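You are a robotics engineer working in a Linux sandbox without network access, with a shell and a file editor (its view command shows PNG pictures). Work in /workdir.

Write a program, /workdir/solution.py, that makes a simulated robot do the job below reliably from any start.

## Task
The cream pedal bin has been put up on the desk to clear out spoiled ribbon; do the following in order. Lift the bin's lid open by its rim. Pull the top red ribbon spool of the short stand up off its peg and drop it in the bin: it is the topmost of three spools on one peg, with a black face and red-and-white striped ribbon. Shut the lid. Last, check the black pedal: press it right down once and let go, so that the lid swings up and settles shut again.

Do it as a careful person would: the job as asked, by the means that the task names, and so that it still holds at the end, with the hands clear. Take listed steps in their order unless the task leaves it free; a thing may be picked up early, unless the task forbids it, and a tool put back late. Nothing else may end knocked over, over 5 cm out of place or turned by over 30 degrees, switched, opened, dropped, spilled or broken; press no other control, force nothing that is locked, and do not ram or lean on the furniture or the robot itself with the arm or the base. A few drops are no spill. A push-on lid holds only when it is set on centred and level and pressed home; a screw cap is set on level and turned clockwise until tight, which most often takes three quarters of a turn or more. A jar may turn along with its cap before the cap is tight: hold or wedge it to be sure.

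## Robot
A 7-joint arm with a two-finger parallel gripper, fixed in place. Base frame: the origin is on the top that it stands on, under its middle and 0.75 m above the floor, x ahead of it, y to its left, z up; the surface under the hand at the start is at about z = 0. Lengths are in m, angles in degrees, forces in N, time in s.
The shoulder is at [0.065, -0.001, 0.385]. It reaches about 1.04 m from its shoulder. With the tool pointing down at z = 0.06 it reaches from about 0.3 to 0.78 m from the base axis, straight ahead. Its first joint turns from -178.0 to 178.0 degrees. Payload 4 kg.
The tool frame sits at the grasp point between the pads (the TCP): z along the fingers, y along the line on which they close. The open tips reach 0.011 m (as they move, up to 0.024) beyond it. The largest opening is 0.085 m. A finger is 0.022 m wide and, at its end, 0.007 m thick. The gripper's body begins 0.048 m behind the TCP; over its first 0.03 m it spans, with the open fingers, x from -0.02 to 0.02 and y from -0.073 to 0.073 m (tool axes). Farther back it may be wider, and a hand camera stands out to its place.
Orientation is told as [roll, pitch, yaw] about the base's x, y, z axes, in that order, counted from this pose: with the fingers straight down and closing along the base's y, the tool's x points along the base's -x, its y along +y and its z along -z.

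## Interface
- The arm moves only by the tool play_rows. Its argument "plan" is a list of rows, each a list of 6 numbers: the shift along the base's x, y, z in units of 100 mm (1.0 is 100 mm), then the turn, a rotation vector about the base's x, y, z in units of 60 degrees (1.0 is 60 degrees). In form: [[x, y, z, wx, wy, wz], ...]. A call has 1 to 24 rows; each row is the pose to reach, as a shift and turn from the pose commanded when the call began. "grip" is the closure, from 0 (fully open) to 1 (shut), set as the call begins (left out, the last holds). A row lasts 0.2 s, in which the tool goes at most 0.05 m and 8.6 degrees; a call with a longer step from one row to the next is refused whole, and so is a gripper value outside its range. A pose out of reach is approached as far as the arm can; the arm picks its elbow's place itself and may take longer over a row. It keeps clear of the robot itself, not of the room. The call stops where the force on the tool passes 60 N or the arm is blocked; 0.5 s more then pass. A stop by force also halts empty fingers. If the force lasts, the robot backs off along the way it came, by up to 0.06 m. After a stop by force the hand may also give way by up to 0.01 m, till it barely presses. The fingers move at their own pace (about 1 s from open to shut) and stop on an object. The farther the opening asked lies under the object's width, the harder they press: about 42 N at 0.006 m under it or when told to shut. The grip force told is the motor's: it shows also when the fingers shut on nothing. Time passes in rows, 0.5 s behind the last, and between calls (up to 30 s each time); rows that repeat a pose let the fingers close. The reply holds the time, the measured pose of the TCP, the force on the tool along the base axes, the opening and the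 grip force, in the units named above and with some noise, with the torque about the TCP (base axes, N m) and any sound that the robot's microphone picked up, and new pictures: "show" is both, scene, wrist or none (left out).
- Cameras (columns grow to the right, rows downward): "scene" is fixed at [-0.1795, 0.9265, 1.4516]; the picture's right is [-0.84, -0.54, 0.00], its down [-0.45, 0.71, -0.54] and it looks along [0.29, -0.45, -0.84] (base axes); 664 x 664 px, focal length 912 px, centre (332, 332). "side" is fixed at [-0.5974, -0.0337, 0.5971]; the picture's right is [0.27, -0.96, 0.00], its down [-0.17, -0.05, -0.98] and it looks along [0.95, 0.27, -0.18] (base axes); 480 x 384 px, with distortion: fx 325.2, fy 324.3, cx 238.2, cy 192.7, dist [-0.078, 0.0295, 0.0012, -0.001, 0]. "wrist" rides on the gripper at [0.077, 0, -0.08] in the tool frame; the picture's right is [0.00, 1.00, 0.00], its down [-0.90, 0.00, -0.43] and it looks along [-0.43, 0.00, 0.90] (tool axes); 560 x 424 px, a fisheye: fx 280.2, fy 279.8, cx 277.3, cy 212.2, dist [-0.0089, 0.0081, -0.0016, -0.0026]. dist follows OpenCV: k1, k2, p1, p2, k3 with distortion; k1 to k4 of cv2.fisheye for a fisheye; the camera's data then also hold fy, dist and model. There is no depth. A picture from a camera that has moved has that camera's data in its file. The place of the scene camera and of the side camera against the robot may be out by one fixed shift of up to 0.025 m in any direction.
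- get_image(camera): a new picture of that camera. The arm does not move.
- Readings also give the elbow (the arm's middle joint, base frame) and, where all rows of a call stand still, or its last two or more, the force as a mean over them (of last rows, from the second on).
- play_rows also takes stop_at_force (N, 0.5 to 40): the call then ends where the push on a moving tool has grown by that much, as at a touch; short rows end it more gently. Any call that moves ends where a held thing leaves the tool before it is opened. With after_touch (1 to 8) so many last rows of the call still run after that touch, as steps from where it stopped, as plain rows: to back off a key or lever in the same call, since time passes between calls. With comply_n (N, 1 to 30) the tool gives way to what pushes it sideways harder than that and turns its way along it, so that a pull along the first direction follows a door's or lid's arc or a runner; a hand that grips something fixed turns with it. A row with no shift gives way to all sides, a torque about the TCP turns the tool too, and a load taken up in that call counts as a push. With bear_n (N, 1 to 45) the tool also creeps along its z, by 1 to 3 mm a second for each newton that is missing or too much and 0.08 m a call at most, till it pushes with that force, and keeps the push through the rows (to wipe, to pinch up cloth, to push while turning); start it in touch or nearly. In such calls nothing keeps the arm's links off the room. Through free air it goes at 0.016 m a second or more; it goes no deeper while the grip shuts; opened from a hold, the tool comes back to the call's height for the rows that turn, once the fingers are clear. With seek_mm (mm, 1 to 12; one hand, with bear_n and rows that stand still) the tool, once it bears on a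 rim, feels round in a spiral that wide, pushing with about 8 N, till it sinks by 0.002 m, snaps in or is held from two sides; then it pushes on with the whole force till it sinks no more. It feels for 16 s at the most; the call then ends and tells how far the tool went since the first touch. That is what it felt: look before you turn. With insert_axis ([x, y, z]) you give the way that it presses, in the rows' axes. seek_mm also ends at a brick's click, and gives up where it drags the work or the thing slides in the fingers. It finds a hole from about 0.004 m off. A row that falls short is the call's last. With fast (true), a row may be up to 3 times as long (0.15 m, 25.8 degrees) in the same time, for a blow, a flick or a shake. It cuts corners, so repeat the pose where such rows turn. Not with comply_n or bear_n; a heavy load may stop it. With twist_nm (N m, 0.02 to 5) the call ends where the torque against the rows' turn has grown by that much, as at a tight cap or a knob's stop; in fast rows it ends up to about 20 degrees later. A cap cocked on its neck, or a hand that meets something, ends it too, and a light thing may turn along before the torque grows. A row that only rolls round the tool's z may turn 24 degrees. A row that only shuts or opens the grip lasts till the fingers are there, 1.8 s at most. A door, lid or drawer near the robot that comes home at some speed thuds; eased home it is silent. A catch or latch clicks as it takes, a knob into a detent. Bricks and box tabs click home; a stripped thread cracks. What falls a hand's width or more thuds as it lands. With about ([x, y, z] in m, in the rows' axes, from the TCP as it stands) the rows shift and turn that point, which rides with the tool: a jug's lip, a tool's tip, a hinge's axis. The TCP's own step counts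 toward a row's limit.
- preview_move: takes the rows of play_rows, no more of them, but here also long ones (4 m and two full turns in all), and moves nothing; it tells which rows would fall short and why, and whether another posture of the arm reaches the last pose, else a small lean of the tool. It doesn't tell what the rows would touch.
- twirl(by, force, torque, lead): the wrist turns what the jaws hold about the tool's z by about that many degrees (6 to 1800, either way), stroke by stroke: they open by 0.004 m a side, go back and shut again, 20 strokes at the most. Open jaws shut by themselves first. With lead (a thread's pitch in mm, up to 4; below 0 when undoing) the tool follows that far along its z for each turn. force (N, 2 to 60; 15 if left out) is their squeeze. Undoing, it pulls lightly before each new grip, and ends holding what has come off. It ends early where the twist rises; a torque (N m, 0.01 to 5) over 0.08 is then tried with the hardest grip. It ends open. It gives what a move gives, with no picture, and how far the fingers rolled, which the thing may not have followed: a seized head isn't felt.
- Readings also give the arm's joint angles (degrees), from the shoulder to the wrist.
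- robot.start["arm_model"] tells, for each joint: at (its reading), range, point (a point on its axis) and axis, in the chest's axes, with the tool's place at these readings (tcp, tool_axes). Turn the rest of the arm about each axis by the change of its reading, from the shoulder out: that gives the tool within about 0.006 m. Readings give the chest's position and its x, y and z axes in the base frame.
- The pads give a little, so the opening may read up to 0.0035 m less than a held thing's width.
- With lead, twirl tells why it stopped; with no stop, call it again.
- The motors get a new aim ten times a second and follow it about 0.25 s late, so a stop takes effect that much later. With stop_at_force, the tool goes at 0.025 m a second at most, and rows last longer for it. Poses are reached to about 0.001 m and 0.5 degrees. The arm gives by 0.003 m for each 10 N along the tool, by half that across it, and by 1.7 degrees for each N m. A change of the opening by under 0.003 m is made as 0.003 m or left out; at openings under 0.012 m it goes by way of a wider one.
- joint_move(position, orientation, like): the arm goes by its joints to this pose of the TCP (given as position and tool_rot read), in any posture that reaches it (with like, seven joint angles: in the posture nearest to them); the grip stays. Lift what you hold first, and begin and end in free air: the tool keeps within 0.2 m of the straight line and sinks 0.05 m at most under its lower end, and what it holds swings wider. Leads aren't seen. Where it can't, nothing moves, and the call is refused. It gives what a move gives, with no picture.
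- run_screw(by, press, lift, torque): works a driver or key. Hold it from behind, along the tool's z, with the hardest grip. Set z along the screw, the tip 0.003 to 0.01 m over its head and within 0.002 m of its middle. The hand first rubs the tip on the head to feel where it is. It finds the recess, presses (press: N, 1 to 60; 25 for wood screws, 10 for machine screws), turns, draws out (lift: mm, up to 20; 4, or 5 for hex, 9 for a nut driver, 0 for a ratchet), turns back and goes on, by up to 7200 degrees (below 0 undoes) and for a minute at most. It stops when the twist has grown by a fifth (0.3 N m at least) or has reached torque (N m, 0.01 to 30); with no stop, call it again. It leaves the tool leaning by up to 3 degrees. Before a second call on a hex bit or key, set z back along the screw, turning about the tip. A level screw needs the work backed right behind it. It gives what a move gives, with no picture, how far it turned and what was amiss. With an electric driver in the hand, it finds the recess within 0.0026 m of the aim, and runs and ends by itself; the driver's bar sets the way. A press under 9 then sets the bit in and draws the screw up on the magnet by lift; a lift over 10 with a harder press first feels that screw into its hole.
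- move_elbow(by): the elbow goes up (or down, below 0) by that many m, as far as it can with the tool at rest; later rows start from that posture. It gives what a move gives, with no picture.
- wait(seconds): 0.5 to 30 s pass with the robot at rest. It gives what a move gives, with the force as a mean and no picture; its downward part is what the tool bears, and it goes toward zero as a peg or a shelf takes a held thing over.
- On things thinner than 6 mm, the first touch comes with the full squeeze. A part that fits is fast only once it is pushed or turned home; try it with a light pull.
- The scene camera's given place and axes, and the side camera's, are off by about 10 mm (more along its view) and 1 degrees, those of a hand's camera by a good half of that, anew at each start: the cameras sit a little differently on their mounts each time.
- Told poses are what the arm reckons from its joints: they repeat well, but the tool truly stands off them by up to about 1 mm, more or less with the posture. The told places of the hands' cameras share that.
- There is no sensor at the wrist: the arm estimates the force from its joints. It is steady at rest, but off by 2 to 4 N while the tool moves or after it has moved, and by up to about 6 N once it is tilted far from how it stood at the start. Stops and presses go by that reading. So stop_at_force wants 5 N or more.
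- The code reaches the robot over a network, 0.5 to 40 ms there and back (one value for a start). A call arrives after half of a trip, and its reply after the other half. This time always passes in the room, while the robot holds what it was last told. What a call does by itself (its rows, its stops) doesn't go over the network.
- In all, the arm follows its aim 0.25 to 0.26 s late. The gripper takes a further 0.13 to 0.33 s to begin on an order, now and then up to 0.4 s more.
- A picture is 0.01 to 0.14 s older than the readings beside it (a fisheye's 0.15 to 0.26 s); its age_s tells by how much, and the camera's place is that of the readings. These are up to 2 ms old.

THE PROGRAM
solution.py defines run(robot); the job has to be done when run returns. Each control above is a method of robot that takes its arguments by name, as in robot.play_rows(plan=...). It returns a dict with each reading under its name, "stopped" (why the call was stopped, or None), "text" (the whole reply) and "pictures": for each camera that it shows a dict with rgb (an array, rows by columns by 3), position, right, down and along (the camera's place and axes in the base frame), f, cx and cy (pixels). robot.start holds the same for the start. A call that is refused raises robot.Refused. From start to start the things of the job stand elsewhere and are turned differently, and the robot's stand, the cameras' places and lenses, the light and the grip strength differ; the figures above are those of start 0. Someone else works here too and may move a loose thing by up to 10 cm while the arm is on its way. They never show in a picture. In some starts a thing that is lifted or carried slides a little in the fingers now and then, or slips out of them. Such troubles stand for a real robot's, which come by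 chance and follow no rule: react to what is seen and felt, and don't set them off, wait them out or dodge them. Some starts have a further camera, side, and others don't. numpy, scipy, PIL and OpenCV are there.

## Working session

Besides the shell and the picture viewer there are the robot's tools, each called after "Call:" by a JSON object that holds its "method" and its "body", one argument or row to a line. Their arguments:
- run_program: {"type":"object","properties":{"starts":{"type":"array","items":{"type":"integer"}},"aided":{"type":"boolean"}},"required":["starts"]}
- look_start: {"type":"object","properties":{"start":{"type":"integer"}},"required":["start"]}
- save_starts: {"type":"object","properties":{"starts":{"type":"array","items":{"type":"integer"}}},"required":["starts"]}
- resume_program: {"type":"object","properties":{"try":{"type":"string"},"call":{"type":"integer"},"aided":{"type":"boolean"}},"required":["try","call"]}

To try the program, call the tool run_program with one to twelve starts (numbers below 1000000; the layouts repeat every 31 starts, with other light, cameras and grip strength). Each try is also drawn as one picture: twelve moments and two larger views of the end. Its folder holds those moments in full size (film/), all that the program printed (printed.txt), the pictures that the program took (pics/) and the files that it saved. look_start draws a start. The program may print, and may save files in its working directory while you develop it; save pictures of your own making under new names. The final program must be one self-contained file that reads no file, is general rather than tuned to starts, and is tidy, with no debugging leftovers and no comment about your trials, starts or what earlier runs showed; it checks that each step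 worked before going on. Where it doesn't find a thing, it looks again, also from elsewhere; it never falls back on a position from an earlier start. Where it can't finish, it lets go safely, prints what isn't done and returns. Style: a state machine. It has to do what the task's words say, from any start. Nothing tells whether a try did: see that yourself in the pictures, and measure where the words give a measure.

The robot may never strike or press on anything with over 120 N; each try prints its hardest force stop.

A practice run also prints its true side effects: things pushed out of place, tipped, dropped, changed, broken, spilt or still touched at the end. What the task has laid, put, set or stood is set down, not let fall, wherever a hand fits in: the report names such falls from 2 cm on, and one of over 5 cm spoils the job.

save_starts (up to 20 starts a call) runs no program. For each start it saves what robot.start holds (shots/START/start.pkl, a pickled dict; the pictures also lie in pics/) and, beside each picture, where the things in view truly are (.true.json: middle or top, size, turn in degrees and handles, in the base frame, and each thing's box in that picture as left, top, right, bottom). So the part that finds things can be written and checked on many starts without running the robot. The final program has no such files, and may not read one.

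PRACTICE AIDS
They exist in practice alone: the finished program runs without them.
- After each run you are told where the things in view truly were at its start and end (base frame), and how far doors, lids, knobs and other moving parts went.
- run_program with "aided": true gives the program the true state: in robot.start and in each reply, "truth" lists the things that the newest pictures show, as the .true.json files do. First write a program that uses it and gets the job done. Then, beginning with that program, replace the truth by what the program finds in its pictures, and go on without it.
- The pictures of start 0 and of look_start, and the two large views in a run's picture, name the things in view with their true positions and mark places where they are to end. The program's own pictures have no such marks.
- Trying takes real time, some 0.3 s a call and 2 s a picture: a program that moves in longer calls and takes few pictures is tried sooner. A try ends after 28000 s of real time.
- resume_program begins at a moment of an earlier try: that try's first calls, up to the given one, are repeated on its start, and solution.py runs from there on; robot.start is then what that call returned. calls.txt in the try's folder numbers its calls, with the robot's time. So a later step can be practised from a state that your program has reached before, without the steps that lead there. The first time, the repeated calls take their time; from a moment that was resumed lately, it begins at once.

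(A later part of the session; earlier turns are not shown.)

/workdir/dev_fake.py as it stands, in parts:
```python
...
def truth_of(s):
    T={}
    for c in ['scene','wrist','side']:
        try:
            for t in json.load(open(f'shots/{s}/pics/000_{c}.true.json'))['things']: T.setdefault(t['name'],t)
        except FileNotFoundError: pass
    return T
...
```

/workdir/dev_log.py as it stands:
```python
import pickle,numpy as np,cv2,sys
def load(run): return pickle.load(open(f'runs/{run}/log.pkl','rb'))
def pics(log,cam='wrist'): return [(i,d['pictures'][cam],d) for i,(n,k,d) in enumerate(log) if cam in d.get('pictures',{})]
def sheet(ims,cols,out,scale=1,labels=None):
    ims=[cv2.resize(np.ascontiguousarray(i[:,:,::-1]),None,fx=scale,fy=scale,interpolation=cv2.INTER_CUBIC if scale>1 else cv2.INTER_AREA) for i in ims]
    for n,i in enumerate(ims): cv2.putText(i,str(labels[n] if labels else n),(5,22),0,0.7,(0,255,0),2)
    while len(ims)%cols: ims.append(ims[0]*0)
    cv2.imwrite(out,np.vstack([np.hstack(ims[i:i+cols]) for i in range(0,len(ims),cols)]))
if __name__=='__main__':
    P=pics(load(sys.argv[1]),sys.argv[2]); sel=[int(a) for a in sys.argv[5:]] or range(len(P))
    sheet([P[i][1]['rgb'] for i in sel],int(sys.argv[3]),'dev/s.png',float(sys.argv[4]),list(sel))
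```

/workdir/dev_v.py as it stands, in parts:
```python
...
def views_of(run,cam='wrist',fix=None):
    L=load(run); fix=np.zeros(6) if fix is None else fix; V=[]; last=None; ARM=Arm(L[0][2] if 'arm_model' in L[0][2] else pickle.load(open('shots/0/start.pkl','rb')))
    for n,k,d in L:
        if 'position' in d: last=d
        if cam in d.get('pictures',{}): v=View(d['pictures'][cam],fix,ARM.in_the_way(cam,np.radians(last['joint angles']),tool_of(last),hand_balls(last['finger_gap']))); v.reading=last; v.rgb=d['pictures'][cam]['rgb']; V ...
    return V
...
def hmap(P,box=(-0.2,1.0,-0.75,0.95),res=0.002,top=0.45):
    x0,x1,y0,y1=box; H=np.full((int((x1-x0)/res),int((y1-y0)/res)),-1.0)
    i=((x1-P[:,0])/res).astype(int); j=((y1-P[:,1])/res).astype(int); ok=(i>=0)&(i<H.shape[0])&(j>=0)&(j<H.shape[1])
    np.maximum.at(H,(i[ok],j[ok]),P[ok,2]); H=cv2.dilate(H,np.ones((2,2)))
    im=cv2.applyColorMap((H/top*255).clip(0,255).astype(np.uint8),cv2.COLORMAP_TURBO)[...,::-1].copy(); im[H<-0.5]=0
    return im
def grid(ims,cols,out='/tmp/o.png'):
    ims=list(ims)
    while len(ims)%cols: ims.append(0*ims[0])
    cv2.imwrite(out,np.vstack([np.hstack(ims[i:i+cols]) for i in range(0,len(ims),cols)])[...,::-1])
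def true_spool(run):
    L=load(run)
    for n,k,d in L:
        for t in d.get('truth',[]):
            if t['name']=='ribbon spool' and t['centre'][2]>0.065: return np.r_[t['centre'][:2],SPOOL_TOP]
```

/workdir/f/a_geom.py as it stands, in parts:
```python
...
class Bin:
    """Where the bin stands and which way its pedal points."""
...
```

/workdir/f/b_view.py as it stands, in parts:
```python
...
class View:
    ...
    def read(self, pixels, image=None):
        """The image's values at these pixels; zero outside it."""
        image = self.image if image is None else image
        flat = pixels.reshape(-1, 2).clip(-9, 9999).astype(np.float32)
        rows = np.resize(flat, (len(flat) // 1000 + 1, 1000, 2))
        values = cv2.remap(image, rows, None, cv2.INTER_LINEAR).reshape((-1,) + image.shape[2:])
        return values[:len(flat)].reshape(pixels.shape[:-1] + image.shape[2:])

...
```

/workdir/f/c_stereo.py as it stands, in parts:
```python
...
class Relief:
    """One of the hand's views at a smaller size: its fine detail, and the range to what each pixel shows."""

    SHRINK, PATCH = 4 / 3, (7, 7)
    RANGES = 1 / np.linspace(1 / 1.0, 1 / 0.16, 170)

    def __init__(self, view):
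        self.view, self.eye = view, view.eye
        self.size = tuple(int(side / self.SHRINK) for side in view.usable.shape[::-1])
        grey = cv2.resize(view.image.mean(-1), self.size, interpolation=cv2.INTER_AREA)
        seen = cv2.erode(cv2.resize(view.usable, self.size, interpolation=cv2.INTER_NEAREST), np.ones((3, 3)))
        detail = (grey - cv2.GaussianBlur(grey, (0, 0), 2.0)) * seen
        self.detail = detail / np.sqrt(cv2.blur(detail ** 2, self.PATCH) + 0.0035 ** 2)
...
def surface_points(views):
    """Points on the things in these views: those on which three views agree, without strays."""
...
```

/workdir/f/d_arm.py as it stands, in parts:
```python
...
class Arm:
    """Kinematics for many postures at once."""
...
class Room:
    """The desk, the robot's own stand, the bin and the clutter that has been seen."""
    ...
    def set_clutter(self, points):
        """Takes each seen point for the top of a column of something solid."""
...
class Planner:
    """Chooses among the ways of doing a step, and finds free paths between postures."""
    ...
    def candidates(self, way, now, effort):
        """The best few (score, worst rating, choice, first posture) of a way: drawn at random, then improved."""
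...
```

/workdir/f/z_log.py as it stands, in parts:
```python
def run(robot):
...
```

Call:
{"method": "run_program", "body": {
  "starts": [2,5,8,3],
  "aided": true
}}

```text
start 2: the program ran to its end; ended at 350 s after 166 calls; force stops 0; side effects: none; picture: runs/013_start2/film.png
truly, at the start (base frame, m): pedal bin lid middle [0.192, 0.576, 0.363], turned to -0.0 degrees (shut 0.0, open 94.0); ribbon spool middle [0.606, -0.034, 0.071], turned -135.0 degrees; pedal bin middle [0.192, 0.575, 0.173], turned 134.0 degrees; pedal middle [0.3, 0.679, 0.039], turned to -0.0 degrees (shut 0.0, open 6.0); cradle jaw middle [0.689, 0.015, 0.397], slid to -0.0 (shut 0.0, open 0.022); bow sticker middle [0.382, 0.113, 0.176], turned -135.0 degrees; yellow backing card middle [0.455, 0.098, 0.176], turned -135.0 degrees; sticker pouch middle [0.475, 0.109, 0.176], turned -135.0 degrees; phone cradle middle [0.698, -0.048, 0.395], turned to 17.0 degrees (shut -90.0, open 90.0); phone holder boom middle [0.515, -0.317, 0.399], turned to 0.0 degrees (shut 0.0, open 75.0); tissue-wrapped parcel middle [0.513, 0.142, 0.134], turned -140.0 degrees; thank-you card middle [0.567, 0.19, 0.177], turned -135.0 degrees; care card middle [0.564, 0.195, 0.176], turned -135.0 degrees; gift note card middle [0.57, 0.196, 0.176], turned -135.0 degrees; red gift box middle [0.516, 0.138, 0.131], turned -140.0 degrees; rope handle middle [0.724, 0.072, 0.222], turned to -0.0 degrees (shut 0.0, open 178.0)
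truly, at the end (base frame, m): pedal bin lid middle [0.192, 0.576, 0.363], turned to -0.0 degrees (shut 0.0, open 94.0); ribbon spool middle [0.168, 0.613, 0.058], turned 83.0 degrees; pedal bin middle [0.192, 0.575, 0.173], turned 134.0 degrees; pedal middle [0.3, 0.679, 0.039], turned to -0.0 degrees (shut 0.0, open 6.0)
truly, parts that move: pedal bin lid turns from 0 (shut) to 94 (open) degrees: -0 at the start, -0 to 94 on the way, -0 at the end; pedal turns from 0 (shut) to 6 (open) degrees: -0 at the start, -0 to 6.5 on the way, -0 at the end; cradle jaw slides from 0 (shut) to 22 (open) mm: -0 at the start, -0 to -0 on the way, -0 at the end; phone cradle turns from -90 (shut) to 90 (open) degrees: 17 at the start, 17 to 17 on the way, 17 at the end; phone holder boom turns from 0 (shut) to 75 (open) degrees: 0 at the start, 0 to 0 on the way, 0 at the end; rope handle turns from 0 (shut) to 178 (open) degrees: -0 at the start, -0 to -0 on the way, -0 at the end; top right drawer of the white chest slides from 0 (shut) to 204 (open) mm: 0 at the start, 0 to 0 on the way, 0 at the end; third-row right drawer of the white chest slides from 0 (shut) to 204 (open) mm: 0 at the start, 0 to 0 on the way, 0 at the end
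survey
find bin
   # rough [0.17  0.574 0.   ] 42.0
   # bin [0.1918 0.5757 0.    ] 43.7 0.0 [0.84, 0.77, 0.76] 0.762 [ 0.9 -0.1 -5.8 -9.8 -9.5  7.3]
   # scene [ -7.   8. -18.  -2.   3. -39.] 0.909
find spool
   # disc [ 0.6056 -0.034   0.0828] 0.97 0.066
   # disc [ 0.605  -0.0338  0.0833] 0.956 0.066
open lid
   # LidByFaces -1 [86.  0.  0.] 1.011
   # check [0.0003 0.0005] 0.807 [0.9, 0.56] [0.1918 0.5759 0.    ] 43.6
pick spool
   # spool [-3.0665e+02  3.3540e+01  7.0000e-02 -1.0000e-01  1.5000e-01] 0.259
   # disc [ 0.6047 -0.0335  0.084 ] 0.829 0.104
   # disc [ 0.6049 -0.0335  0.084 ] 0.757 0.124
   # gap 0.067
   # gap 0.067 None
drop spool
   # drop [ 3.1316e+02  1.6290e+01  1.1180e+01 -1.0000e-02  1.0000e-02 -2.0000e-02] 1.037 0.066
   # check [0.0005 0.0005] 0.88 [0.9, 0.63] [0.1915 0.5756 0.    ] 43.6
   # heard thud call 92
   # thud
   # None
shut lid
   # LidByFaces -1 [86. -0. -0.] 1.017
   # check [0.001  0.0009] 0.77 [0.88, 0.42] [0.1924 0.5764 0.    ] 43.7
press pedal
   # pedal [-7.974e+01  4.113e+01 -2.025e+01 -2.000e-02  1.000e-02 -7.000e-02] 0.738
   # check [0.0006 0.0006] 0.861 [0.9, 0.75] [0.1919 0.5758 0.    ] 43.7
   # check [0.0002 0.0001] 0.882 [0.89, 0.7] [0.1921 0.5758 0.    ] 43.7
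   # heard click call 138
   # [14. 14. 14. 14. 13. 12. 10. 10.  9.  8.  8. 11. 13. 14. 17. 19.] depth 0.031 swung 67.0 [-0.9, -5.6, 18.2]
   # heard thud call 158
stand clear
The job is done.
   # real 548 calls 167

start 5: the program ran to its end; ended at 320 s after 150 calls; force stops 0; side effects: none; picture: runs/013_start5/film.png
truly, at the start (base frame, m): pedal bin lid middle [0.483, 0.302, 0.363], turned to -0.0 degrees (shut 0.0, open 94.0); ribbon spool middle [0.354, -0.403, 0.071], turned -180.0 degrees; pedal bin middle [0.483, 0.303, 0.173], turned 2.0 degrees; pedal middle [0.49, 0.153, 0.039], turned to -0.0 degrees (shut 0.0, open 6.0); bow sticker middle [0.3, -0.14, 0.176], turned 180.0 degrees; sticker pouch middle [0.363, -0.209, 0.176], turned 180.0 degrees; yellow backing card middle [0.341, -0.203, 0.176], turned 180.0 degrees; care card middle [0.487, -0.21, 0.176], turned 180.0 degrees; thank-you card middle [0.485, -0.217, 0.177], turned 180.0 degrees; gift note card middle [0.492, -0.215, 0.176], turned 180.0 degrees; cradle jaw middle [0.448, -0.427, 0.397], slid to -0.0 (shut 0.0, open 0.022); tissue-wrapped parcel middle [0.414, -0.212, 0.134], turned 175.0 degrees; red gift box middle [0.413, -0.217, 0.131], turned 175.0 degrees; phone cradle middle [0.41, -0.478, 0.395], turned to 17.0 degrees (shut -90.0, open 90.0); pink box's lid middle [0.438, -0.211, 0.073], turned -127.0 degrees
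truly, at the end (base frame, m): pedal bin lid middle [0.482, 0.308, 0.363], turned to -0.0 degrees (shut 0.0, open 94.0); ribbon spool middle [0.518, 0.273, 0.037], turned -43.0 degrees; pedal bin middle [0.482, 0.309, 0.173], turned 3.0 degrees; pedal middle [0.491, 0.159, 0.039], turned to -0.0 degrees (shut 0.0, open 6.0)
truly, parts that move: pedal bin lid turns from 0 (shut) to 94 (open) degrees: -0 at the start, -0 to 94 on the way, -0 at the end; pedal turns from 0 (shut) to 6 (open) degrees: -0 at the start, -0 to 6.5 on the way, -0 at the end; cradle jaw slides from 0 (shut) to 22 (open) mm: -0 at the start, -0 to -0 on the way, -0 at the end; phone cradle turns from -90 (shut) to 90 (open) degrees: 17 at the start, 17 to 17 on the way, 17 at the end; phone holder boom turns from 0 (shut) to 75 (open) degrees: 0 at the start, 0 to 0 on the way, 0 at the end; top right drawer of the white chest slides from 0 (shut) to 204 (open) mm: 0 at the start, 0 to 0 on the way, 0 at the end; third-row right drawer of the white chest slides from 0 (shut) to 204 (open) mm: 0 at the start, 0 to 0 on the way, 0 at the end; second-row right drawer of the white chest slides from 0 (shut) to 204 (open) mm: 0 at the start, 0 to 0 on the way, 0 at the end
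survey
find bin
   # rough [0.505 0.285 0.   ] 273.0
   # bin [0.4825 0.3027 0.    ] 272.4 0.0 [0.9, 0.9, 0.9] 0.935 [ 0.   4.4 15.7 -3.8  4.2 10.9]
   # scene [ 6. -3. 24.  4. 10. 11.] 0.839
find spool
   # disc [ 0.3527 -0.4026  0.0831] 0.965 0.062
   # disc [ 0.3526 -0.4025  0.0831] 0.944 0.061
open lid
   # LidByEdges 1 [ 67. 134.] 1.001
   # check [0.0003 0.0001] 0.787 [0.83, 0.65] [0.4824 0.3027 0.    ] 272.5
pick spool
   # spool [ 3.5848e+02  3.3000e+01  3.0000e-02 -1.0000e-01  6.0000e-02] 0.219
   # disc [ 0.3531 -0.4024  0.084 ] 0.829 0.089
   # disc [ 0.353  -0.402   0.0839] 0.8 0.102
   # gap 0.068
   # gap 0.068 None
drop spool
   # drop [-1.6154e+02  3.2800e+00 -2.4150e+01  1.0000e-02 -0.0000e+00 -4.0000e-02] 1.204 0.068
   # check [0.003  0.0067] 0.831 [0.86, 0.49] [0.4819 0.3093 0.    ] 273.3
   # heard thud call 86
   # thud
   # None
shut lid
   # LidByEdges 1 [ 90. 133.] 1.004
   # check [0.0014 0.0004] 0.861 [0.86, 0.74] [0.4824 0.3089 0.    ] 273.1
   # heard thud call 96
press pedal
   # pedal [ -6.27  19.49 -41.81   0.     0.1    0.08] 1.04
   # check [0.0011 0.0001] 0.851 [0.83, 0.79] [0.4817 0.309  0.    ] 273.2
   # check [0.0008 0.0002] 0.822 [0.82, 0.68] [0.4814 0.3088 0.    ] 273.3
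   # heard click call 122
   # [13. 11. 11. 11. 10.  9.  8.  8.  6.  6. 11. 15. 19. 24.] depth 0.031 swung 68.0 [-5.8, -0.7, 23.6]
   # heard thud call 143
stand clear
The job is done.
   # real 530 calls 151

start 8: the program ran to its end; ended at 206 s after 88 calls; force stops 0; side effects: none; picture: runs/013_start8/film.png
truly, at the start (base frame, m): pedal bin lid middle [0.227, 0.607, 0.363], turned to -0.0 degrees (shut 0.0, open 94.0); ribbon spool middle [0.606, -0.034, 0.071], turned -135.0 degrees; pedal bin middle [0.228, 0.607, 0.173], turned -140.0 degrees; pedal middle [0.131, 0.721, 0.039], turned to -0.0 degrees (shut 0.0, open 6.0); bow sticker middle [0.382, 0.113, 0.176], turned -135.0 degrees; cradle jaw middle [0.689, 0.015, 0.397], slid to -0.0 (shut 0.0, open 0.022); yellow backing card middle [0.455, 0.098, 0.176], turned -135.0 degrees; sticker pouch middle [0.475, 0.109, 0.176], turned -135.0 degrees; phone cradle middle [0.698, -0.048, 0.395], turned to 17.0 degrees (shut -90.0, open 90.0); phone holder boom middle [0.515, -0.317, 0.399], turned to 0.0 degrees (shut 0.0, open 75.0); tissue-wrapped parcel middle [0.513, 0.142, 0.134], turned -140.0 degrees; thank-you card middle [0.567, 0.19, 0.177], turned -135.0 degrees; care card middle [0.564, 0.195, 0.176], turned -135.0 degrees; gift note card middle [0.57, 0.196, 0.176], turned -135.0 degrees; red gift box middle [0.516, 0.138, 0.131], turned -140.0 degrees; rope handle middle [0.724, 0.072, 0.222], turned to -0.0 degrees (shut 0.0, open 178.0)
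truly, at the end (base frame, m): pedal bin lid middle [0.227, 0.607, 0.363], turned to -0.0 degrees (shut 0.0, open 94.0); ribbon spool middle [0.606, -0.034, 0.071], turned -135.0 degrees; pedal bin middle [0.228, 0.607, 0.173], turned -140.0 degrees; pedal middle [0.131, 0.721, 0.039], turned to -0.0 degrees (shut 0.0, open 6.0)
truly, parts that move: pedal bin lid turns from 0 (shut) to 94 (open) degrees: -0 at the start, -0 to -0 on the way, -0 at the end; pedal turns from 0 (shut) to 6 (open) degrees: -0 at the start, -0 to -0 on the way, -0 at the end; cradle jaw slides from 0 (shut) to 22 (open) mm: -0 at the start, -0 to -0 on the way, -0 at the end; phone cradle turns from -90 (shut) to 90 (open) degrees: 17 at the start, 17 to 17 on the way, 17 at the end; phone holder boom turns from 0 (shut) to 75 (open) degrees: 0 at the start, 0 to 0 on the way, 0 at the end; rope handle turns from 0 (shut) to 178 (open) degrees: -0 at the start, -0 to -0 on the way, -0 at the end; top right drawer of the white chest slides from 0 (shut) to 204 (open) mm: 0 at the start, 0 to 0 on the way, 0 at the end; third-row right drawer of the white chest slides from 0 (shut) to 204 (open) mm: 0 at the start, 0 to 0 on the way, 0 at the end
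survey
find bin
   # rough [0.193 0.607 0.   ] 129.0
   # bin [0.2282 0.6069 0.    ] 130.3 0.0 [0.8, 0.75, 0.69] 0.923 [ -1.3  -0.  -13.3  -8.    9.7  10.6]
   # scene [-18. -12.  27.  -7. -15. -14.] 0.852
find spool
   # disc [ 0.6069 -0.0336  0.0817] 0.863 0.058
   # disc [ 0.6064 -0.0338  0.0816] 0.944 0.06
open lid
  setback: the arm finds no clear way to the lid's rim
find bin
   # rough [0.197 0.608 0.   ] 129.0
   # bin [0.2278 0.6071 0.    ] 130.4 0.0 [0.81, 0.81, 0.78] 0.923 [ -1.4  -0.2 -13.3  -8.3   9.9  10.7]
   # scene [-18. -11.  27.  -7. -15. -15.] 0.887
open lid
  setback: the arm finds no clear way to the lid's rim
find bin
   # rough [0.198 0.609 0.   ] 129.0
   # bin [0.2282 0.6073 0.    ] 130.4 0.0 [0.8, 0.75, 0.61] 0.923 [ -1.2  -0.3 -12.8  -8.4   9.6  10.7]
   # scene [-18. -11.  28.  -7. -15. -14.] 0.849
open lid
  setback: the arm finds no clear way to the lid's rim
find bin
   # rough [0.197 0.608 0.   ] 129.0
   # bin [0.228  0.6073 0.    ] 130.2 0.0 [0.71, 0.79, 0.78] 0.916 [ -1.3  -0.4 -13.2  -8.5   9.8  10.7]
   # scene [-19. -11.  27.  -6. -14. -12.] 0.885
open lid
  setback: the arm finds no clear way to the lid's rim
give up
not done
   # real 367 calls 89

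start 3: the program ran to its end; ended at 346 s after 161 calls; force stops 0; side effects: none; picture: runs/013_start3/film.png
truly, at the start (base frame, m): pedal bin lid middle [0.243, 0.59, 0.363], turned to -0.0 degrees (shut 0.0, open 94.0); ribbon spool middle [0.606, -0.034, 0.071], turned -135.0 degrees; pedal bin middle [0.244, 0.59, 0.173], turned -45.0 degrees; pedal middle [0.138, 0.484, 0.039], turned to -0.0 degrees (shut 0.0, open 6.0); cradle jaw middle [0.689, 0.015, 0.397], slid to -0.0 (shut 0.0, open 0.022); bow sticker middle [0.382, 0.113, 0.176], turned -135.0 degrees; yellow backing card middle [0.455, 0.098, 0.176], turned -135.0 degrees; phone cradle middle [0.698, -0.048, 0.395], turned to 17.0 degrees (shut -90.0, open 90.0); sticker pouch middle [0.475, 0.109, 0.176], turned -135.0 degrees; phone holder boom middle [0.515, -0.317, 0.399], turned to 0.0 degrees (shut 0.0, open 75.0); tissue-wrapped parcel middle [0.513, 0.142, 0.134], turned -140.0 degrees; thank-you card middle [0.567, 0.19, 0.177], turned -135.0 degrees; care card middle [0.564, 0.195, 0.176], turned -135.0 degrees; gift note card middle [0.57, 0.196, 0.176], turned -135.0 degrees; red gift box middle [0.516, 0.138, 0.131], turned -140.0 degrees; rope handle middle [0.724, 0.072, 0.222], turned to -0.0 degrees (shut 0.0, open 178.0)
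truly, at the end (base frame, m): pedal bin lid middle [0.243, 0.59, 0.363], turned to -0.0 degrees (shut 0.0, open 94.0); ribbon spool middle [0.289, 0.556, 0.037], turned -46.0 degrees; pedal bin middle [0.244, 0.59, 0.173], turned -45.0 degrees; pedal middle [0.138, 0.484, 0.039], turned to -0.0 degrees (shut 0.0, open 6.0); bow sticker middle [0.382, 0.113, 0.176], turned -135.0 degrees; sticker pouch middle [0.475, 0.109, 0.176], turned -135.0 degrees; yellow backing card middle [0.455, 0.098, 0.176], turned -135.0 degrees; care card middle [0.564, 0.195, 0.176], turned -135.0 degrees; thank-you card middle [0.567, 0.19, 0.177], turned -135.0 degrees; gift note card middle [0.571, 0.196, 0.176], turned -135.0 degrees; cradle jaw middle [0.689, 0.015, 0.397], slid to -0.0 (shut 0.0, open 0.022)
truly, parts that move: pedal bin lid turns from 0 (shut) to 94 (open) degrees: -0 at the start, -0 to 94 on the way, -0 at the end; pedal turns from 0 (shut) to 6 (open) degrees: -0 at the start, -0 to 6.5 on the way, -0 at the end; cradle jaw slides from 0 (shut) to 22 (open) mm: -0 at the start, -0 to -0 on the way, -0 at the end; phone cradle turns from -90 (shut) to 90 (open) degrees: 17 at the start, 17 to 17 on the way, 17 at the end; phone holder boom turns from 0 (shut) to 75 (open) degrees: 0 at the start, 0 to 0 on the way, 0 at the end; rope handle turns from 0 (shut) to 178 (open) degrees: -0 at the start, -0 to -0 on the way, -0 at the end; top right drawer of the white chest slides from 0 (shut) to 204 (open) mm: 0 at the start, 0 to 0 on the way, 0 at the end; third-row right drawer of the white chest slides from 0 (shut) to 204 (open) mm: 0 at the start, 0 to 0 on the way, 0 at the end
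survey
find bin
   # rough [0.245 0.614 0.   ] 225.0
   # bin [0.2439 0.5908 0.    ] 225.3 0.0 [0.88, 0.84, 0.9] 0.935 [ 6.1  1.4  7.4 -7.6 -7.4  9.2]
   # scene [ 15. -13.   1.  23.  -7.  15.] 0.822
find spool
   # disc [ 0.6058 -0.0337  0.0841] 0.919 0.07
   # disc [ 0.6068 -0.0334  0.082 ] 0.948 0.067
open lid
   # LidByFaces 1 [ 86.  12. -12.] 1.011
   # check [0.0009 0.0006] 0.841 [0.87, 0.71] [0.2434 0.5905 0.    ] 225.2
pick spool
   # spool [ 4.546e+01  3.450e+01  1.000e-01 -8.000e-02 -2.000e-02] 0.709
   # disc [ 0.605  -0.0348  0.084 ] 0.829 0.116
   # disc [ 0.605  -0.0348  0.0839] 0.8 0.116
   # gap 0.068
   # gap 0.068 None
drop spool
   # drop [ 2.0433e+02  1.0200e+00 -2.3200e+01  0.0000e+00 -0.0000e+00 -4.0000e-02] 1.204 0.068
   # check [0.0004 0.0006] 0.832 [0.86, 0.6] [0.2434 0.5903 0.    ] 225.0
   # heard thud call 91
   # thud
   # None
shut lid
   # LidByFaces 1 [86. 14. -8.] 1.01
   # check [0.0017 0.0015] 0.9 [0.88, 0.82] [0.2425 0.5896 0.    ] 225.3
   # heard thud call 106
press pedal
   # pedal [ 7.602e+01  4.440e+01 -5.333e+01  2.000e-02 -0.000e+00  1.700e-01] 0.997
   # check [0.0009 0.0012] 0.908 [0.87, 0.89] [0.2432 0.5907 0.    ] 225.4
   # check [0.0002 0.0006] 0.809 [0.85, 0.59] [0.2431 0.5902 0.    ] 225.4
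   # heard click call 132
   # [12. 11. 11. 11. 10.  9.  8.  7.  6.  9. 12. 15. 19. 23.] depth 0.03 swung 68.0 [3.7, -2.2, 23.1]
   # heard thud call 153
stand clear
The job is done.
   # real 535 calls 162
```

View /workdir/runs/013_start5/film.png

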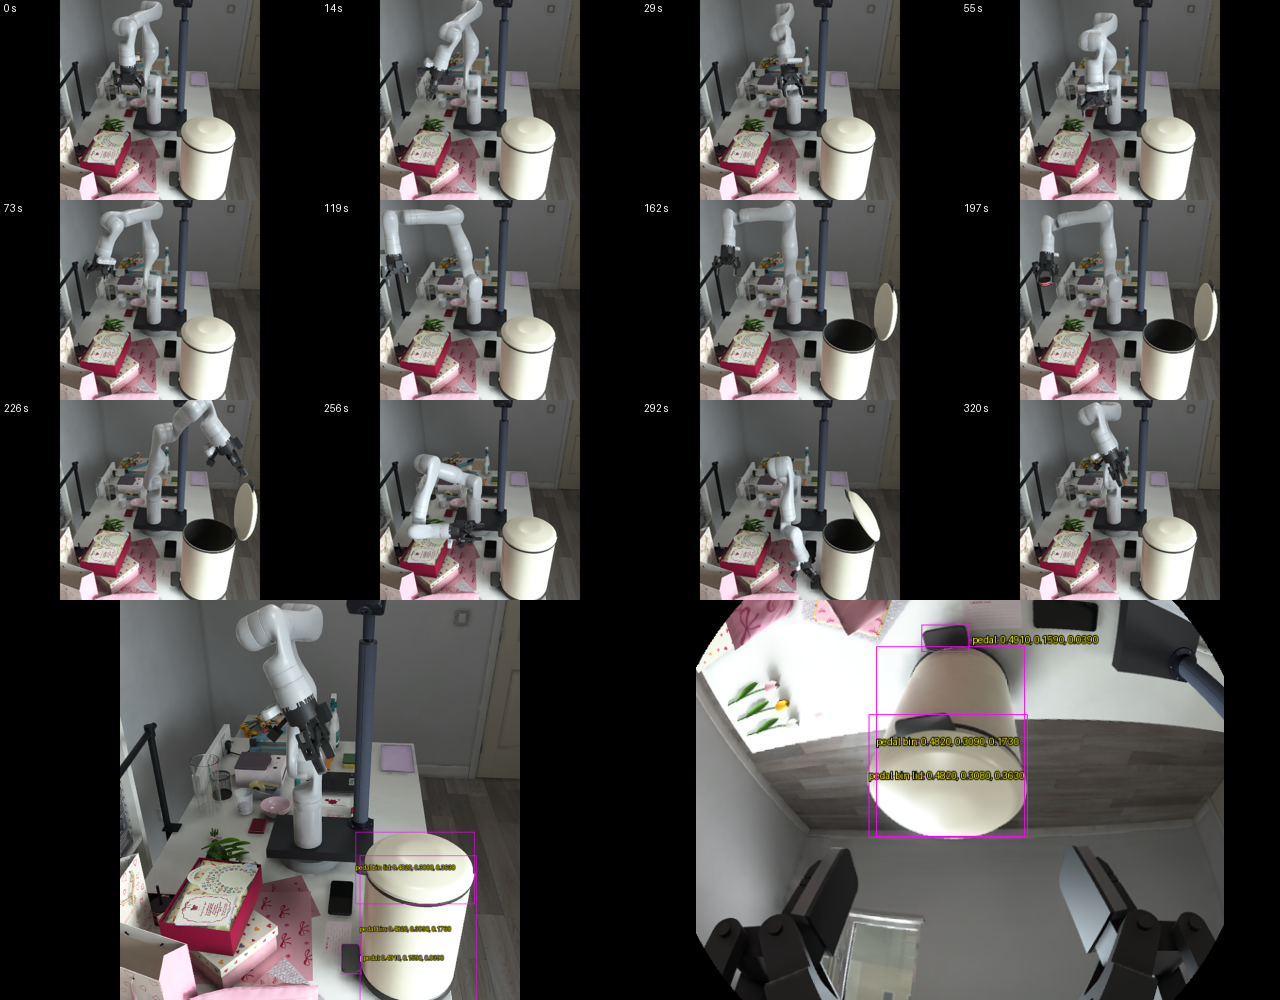

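```bash
cd /workdir; cat > dev_l.py <<'E'
import sys; from dev_log import load; import numpy as np
L=load(sys.argv[1])
for i in range(int(sys.argv[2]),min(len(L),int(sys.argv[3])+1)):
    n,k,d=L[i]
    if 'position' not in d: print(i,n,d.get('text','')[:100] if 'refused' in n else list(d.get('pictures',{}))); continue
    kk={a:(len(b) if a=='plan' else round(b,2)) for a,b in (k or {}).items() if a not in('position','orientation','like')}
    tr=''.join(' %s%s'%(t['name'][:13],t['centre']) for t in d.get('truth',[]) if len(sys.argv)>4 and t['name'] in sys.argv[4:])
    print(i,n,kk,'t%.1f'%d['time'],d['position'],'F',d['ft_force'],'M',d['moment'],'gap',d['finger_gap'],d['grasp_force'],d.get('heard') or '',d['stopped'] or '',tr)
E
python3 dev_l.py 013_start5 48 62 'pedal bin'; python3 dev_l.py 013_start5 92 100;  python3 dev_l.py 013_start3 102 109
```

```text
48 get_image ['wrist']
49 joint_move {} t89.2 [0.1964, -0.4252, 0.5062] F [-1.5, 0.2, -0.9] M [-0.09, -0.07, -0.29] gap 0.0853 0.1    pedal bin[0.483, 0.303, 0.173]
50 wait {'seconds': 0.5} t90.3 [0.1966, -0.4249, 0.5064] F [-1.5, 0.3, -0.8] M [-0.11, -0.09, -0.29] gap 0.0853 0.1    pedal bin[0.483, 0.303, 0.173]
51 get_image ['wrist']
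52 joint_move {} t119.5 [0.3334, -0.3495, 0.5098] F [-0.4, -0.1, -1.2] M [0.05, -0.02, -0.17] gap 0.0853 0.0    pedal bin[0.483, 0.303, 0.173]
53 joint_move {} t122.0 [0.4349, -0.2334, 0.5194] F [-0.2, 0.7, -0.4] M [0.07, -0.01, -0.18] gap 0.0853 0.1    pedal bin[0.483, 0.303, 0.173]
54 joint_move {} t124.6 [0.4913, 0.0879, 0.3863] F [-1.7, 4.3, 1.4] M [-0.38, -0.03, -0.47] gap 0.0853 0.1    pedal bin[0.483, 0.303, 0.173]
55 wait {'seconds': 0.5} t125.6 [0.4912, 0.0875, 0.3866] F [-1.7, 4.3, 1.4] M [-0.38, -0.02, -0.49] gap 0.0853 0.0    pedal bin[0.483, 0.303, 0.173]
56 get_image ['scene']
57 get_image ['wrist']
58 play_rows {'plan': 4, 'stop_at_force': 10.0} t129.4 [0.4893, 0.1569, 0.3568] F [-2.1, 5.0, 1.6] M [-0.53, 0.04, -0.63] gap 0.0853 0.1    pedal bin[0.483, 0.303, 0.173]
59 play_rows {'plan': 1, 'grip': 0.24} t130.7 [0.4894, 0.1566, 0.3569] F [-0.5, 2.9, 2.9] M [-0.54, 0.63, -0.3] gap 0.0729 27.2    pedal bin[0.483, 0.303, 0.173]
60 play_rows {'plan': 24, 'stop_at_force': 20} t148.9 [0.4764, 0.4456, 0.6189] F [-0.4, 0.1, -10.1] M [-0.63, 0.0, -0.24] gap 0.0716 22.4    pedal bin[0.483, 0.31, 0.173]
61 play_rows {'plan': 1, 'grip': 0.0} t150.0 [0.476, 0.447, 0.6198] F [-1.5, 2.5, 1.5] M [-0.51, -0.07, -0.28] gap 0.0853 0.0    pedal bin[0.483, 0.31, 0.173]
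62 play_rows {'plan': 6} t151.7 [0.478, 0.3982, 0.6763] F [-0.7, 2.7, 0.6] M [-0.4, 0.12, -0.37] gap 0.0853 0.1    pedal bin[0.483, 0.31, 0.173]
92 get_image ['scene']
93 get_image ['wrist']
94 play_rows {'plan': 3, 'stop_at_force': 10.0} t230.9 [0.4752, 0.4534, 0.6189] F [-0.5, 2.4, 0.2] M [-0.17, -0.01, -0.27] gap 0.0853 0.0   
95 play_rows {'plan': 1, 'grip': 0.24} t232.9 [0.4752, 0.4531, 0.6192] F [-0.7, 2.6, 0.4] M [-0.07, -0.22, -0.62] gap 0.0737 36.6   
96 play_rows {'plan': 24, 'stop_at_force': 20} t251.3 [0.4906, 0.1624, 0.3591] F [0.5, 3.1, 12.4] M [-0.17, 0.28, 0.37] gap 0.0724 34.0 thud  
97 play_rows {'plan': 1, 'grip': 0.0} t252.8 [0.4906, 0.1623, 0.359] F [-2.0, 5.6, 2.3] M [-0.24, 0.15, -0.52] gap 0.0848 0.0   
98 play_rows {'plan': 6} t254.5 [0.494, 0.0865, 0.3533] F [-1.9, 5.3, 2.2] M [-0.25, 0.27, -0.48] gap 0.0848 0.0   
99 wait {'seconds': 1.0} t256.0 [0.4941, 0.087, 0.3534] F [-2.0, 5.2, 2.2] M [-0.26, 0.28, -0.5] gap 0.0848 0.0   
100 get_image ['scene']
102 get_image ['scene']
103 get_image ['wrist']
104 play_rows {'plan': 4, 'stop_at_force': 10.0} t255.1 [0.3621, 0.6805, 0.6143] F [2.1, -1.8, 0.9] M [-0.17, -0.21, 0.19] gap 0.04 0.1   
105 play_rows {'plan': 1, 'grip': 0.74} t256.2 [0.3621, 0.6805, 0.6143] F [2.2, -1.8, 0.8] M [-0.16, -0.21, 0.2] gap 0.022 0.1   
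106 play_rows {'plan': 24, 'stop_at_force': 20} t274.4 [0.1587, 0.4752, 0.3555] F [1.4, -1.0, 0.3] M [0.05, -0.13, 0.13] gap 0.022 0.0 thud  
107 play_rows {'plan': 1, 'grip': 0.53} t275.5 [0.1587, 0.4752, 0.3554] F [1.4, -1.1, 0.3] M [0.05, -0.14, 0.12] gap 0.04 0.1   
108 play_rows {'plan': 7} t277.4 [0.18, 0.3975, 0.3739] F [2.0, -1.6, 0.6] M [-0.09, -0.06, -0.03] gap 0.04 0.0   
109 wait {'seconds': 1.0} t278.9 [0.1799, 0.3977, 0.3735] F [2.2, -1.8, 0.6] M [-0.08, -0.05, -0.03] gap 0.04 0.2   
```

```bash
cd /workdir && export OMP_NUM_THREADS=1; cat >> dev_v.py <<'E'
def room_of(run):
    L=load(run); arm=Arm(L[0][2]); room=Room(arm); pl=Planner(arm,room); T={t['name']:t for t in L[0][2].get('truth',[])[::-1]} or truth_of(int(run.split('start')[1])%31)
    room.bin=B=Bin(*T['pedal bin']['centre'][:2],T['pedal bin']['yaw']-90); P=pickle.load(open(f'runs/{run}/kept.pkl','rb'))['cloud']; face=true_spool(run)
    room.set_clutter(P); room.airspace.update(bin=(B.centre,0.52,0.24),spool=(face,0.17,0.44)); return L,arm,room,pl,B,P,face
E
cat > /tmp/t9.py <<'E'
exec(open('dev_v.py').read())
L,arm,room,pl,B,P,face=room_of('013_start8'); q=np.radians(L[-2][2].get('joint angles') or L[-3][2]['joint angles'])
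for clutter in (1,0):
  if not clutter: room.field=None
  for k in (LidByFaces,LidByEdges):
    for s in (1,-1):
        w=k(room,0,94,s); c=max(pl.candidates(w,q,1),key=lambda c:c[1]); print(clutter,k.__name__,s,'%.2f'%c[1],c[2].round(),np.degrees(c[3]).round())
grid([hmap(room_of(r)[5]) for r in ('013_start8','013_start2','013_start5','013_start3')],2)
E
python3 /tmp/t9.py
```

```text
1 LidByFaces 1 -0.44 [98. 22. 15.] [ 84.  52. -54.  91. 112.  91. -31.]
1 LidByFaces -1 -9.00 [88. -1. -0.] [ 49. 102.   8. -29. -84. 157.   9.]
1 LidByEdges 1 -2.00 [-13.   6.] [ -94.  -69.  -70.   16. -115.  109.   56.]
1 LidByEdges -1 -2.00 [-12.   6.] [  86.   71.  126.   20. -128.  110. -123.]
0 LidByFaces 1 1.03 [82. 25. 27.] [ 92.  61. -55.  65. 108. 102. -22.]
0 LidByFaces -1 -9.00 [88. -0. -0.] [ 56.  77.  31.  20. -80. 150.  39.]
0 LidByEdges 1 -2.00 [-14.  15.] [  93.   72.  102.   22. -108.  109.   65.]
0 LidByEdges -1 -2.00 [-13.  10.] [  90.   68.  102.   21. -105.  108. -122.]
```

View /tmp/o.png

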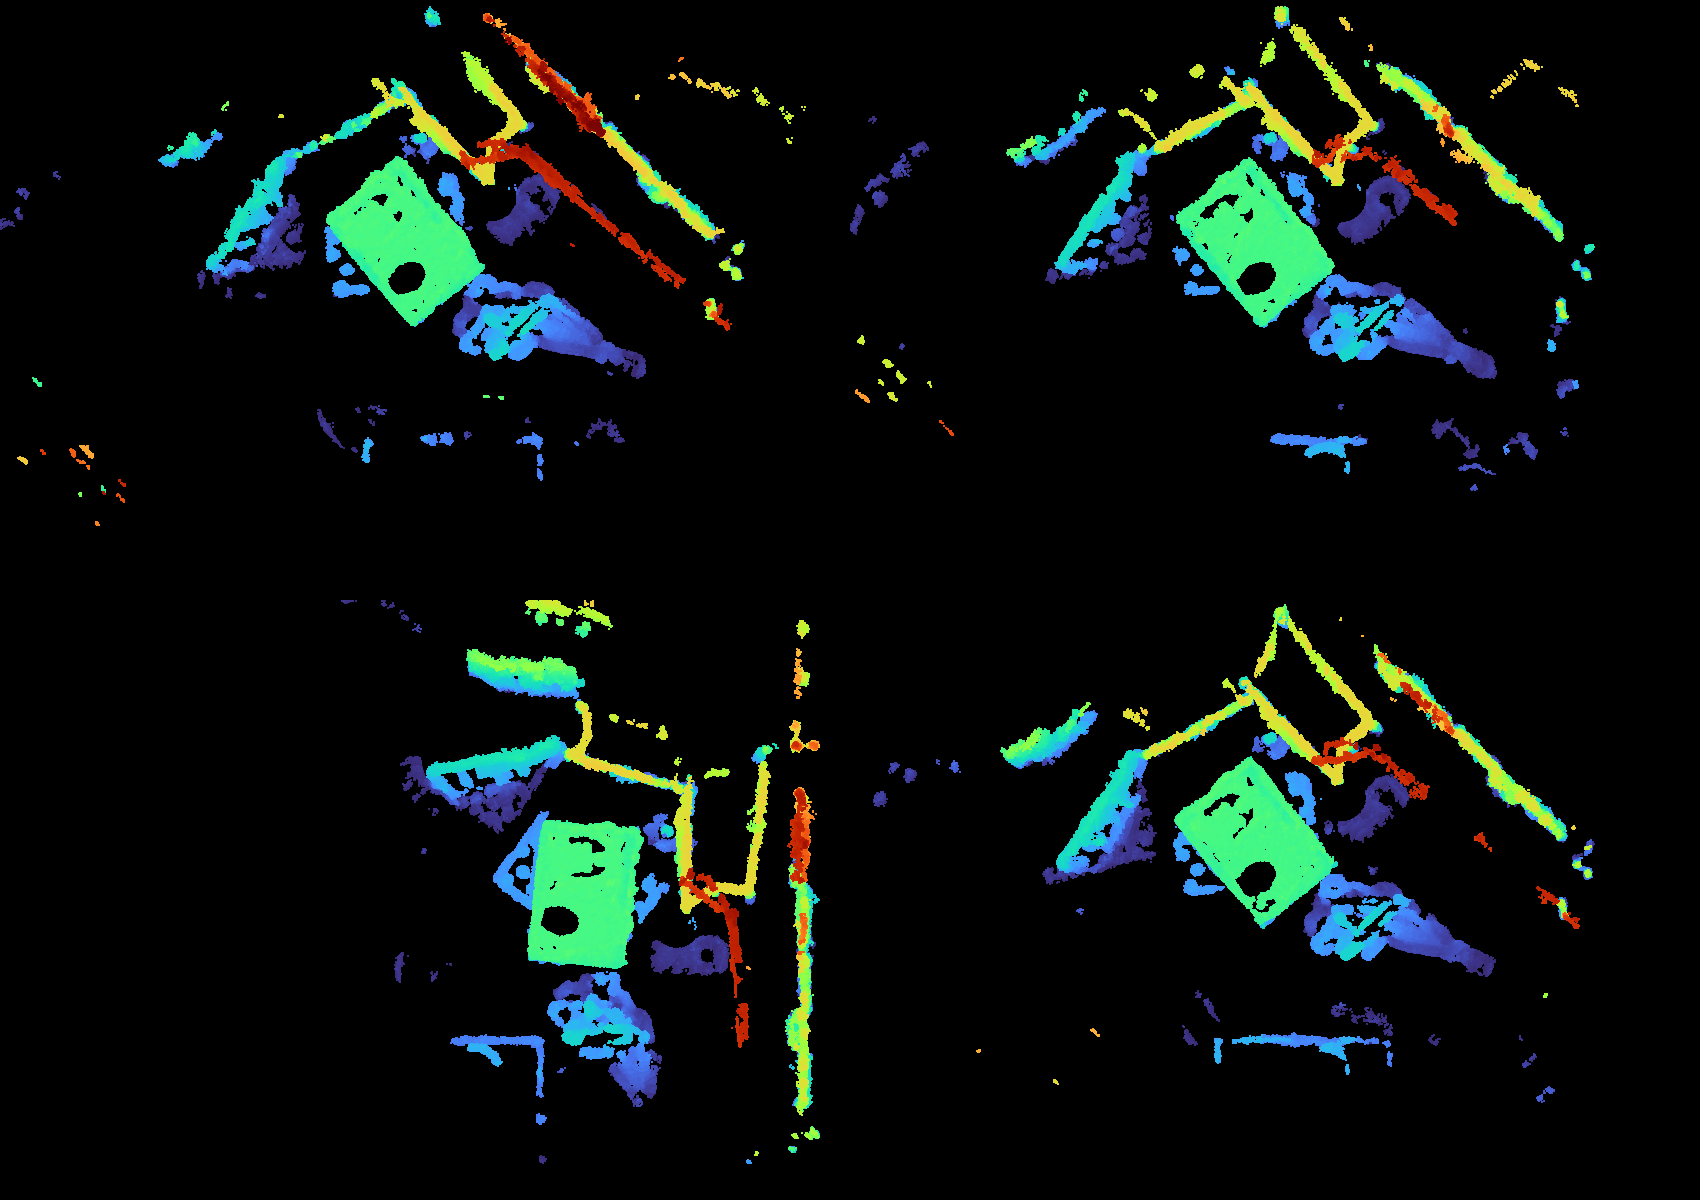

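```bash
cd /workdir && export OMP_NUM_THREADS=1; sed -i 's|RANGES = 1 / np.linspace(1 / 1.0, 1 / 0.16, 170)|RANGES = 1 / np.linspace(1 / 3.0, 1 / 0.16, 190)|' f/c_stereo.py
cat >> dev_v.py <<'E'
def survey_views(run,n=14):
    V=views_of(run)[:n]; import re
    m=re.findall(r'# bin .*\[([^\]]*)\]\n',open(f'runs/{run}/printed.txt').read()); V[0].fix[:]=np.array(m[0].split(),float)/1000; return V
E
cat > /tmp/t9.py <<'E'
exec(open('dev_v.py').read())
from multiprocessing import Pool
def f(r): return hmap(surface_points(survey_views(r)))
grid(Pool(2).map(f,('013_start8','013_start2','013_start5','013_start3')),2)
E
python3 /tmp/t9.py
```

```text
(no output)
```

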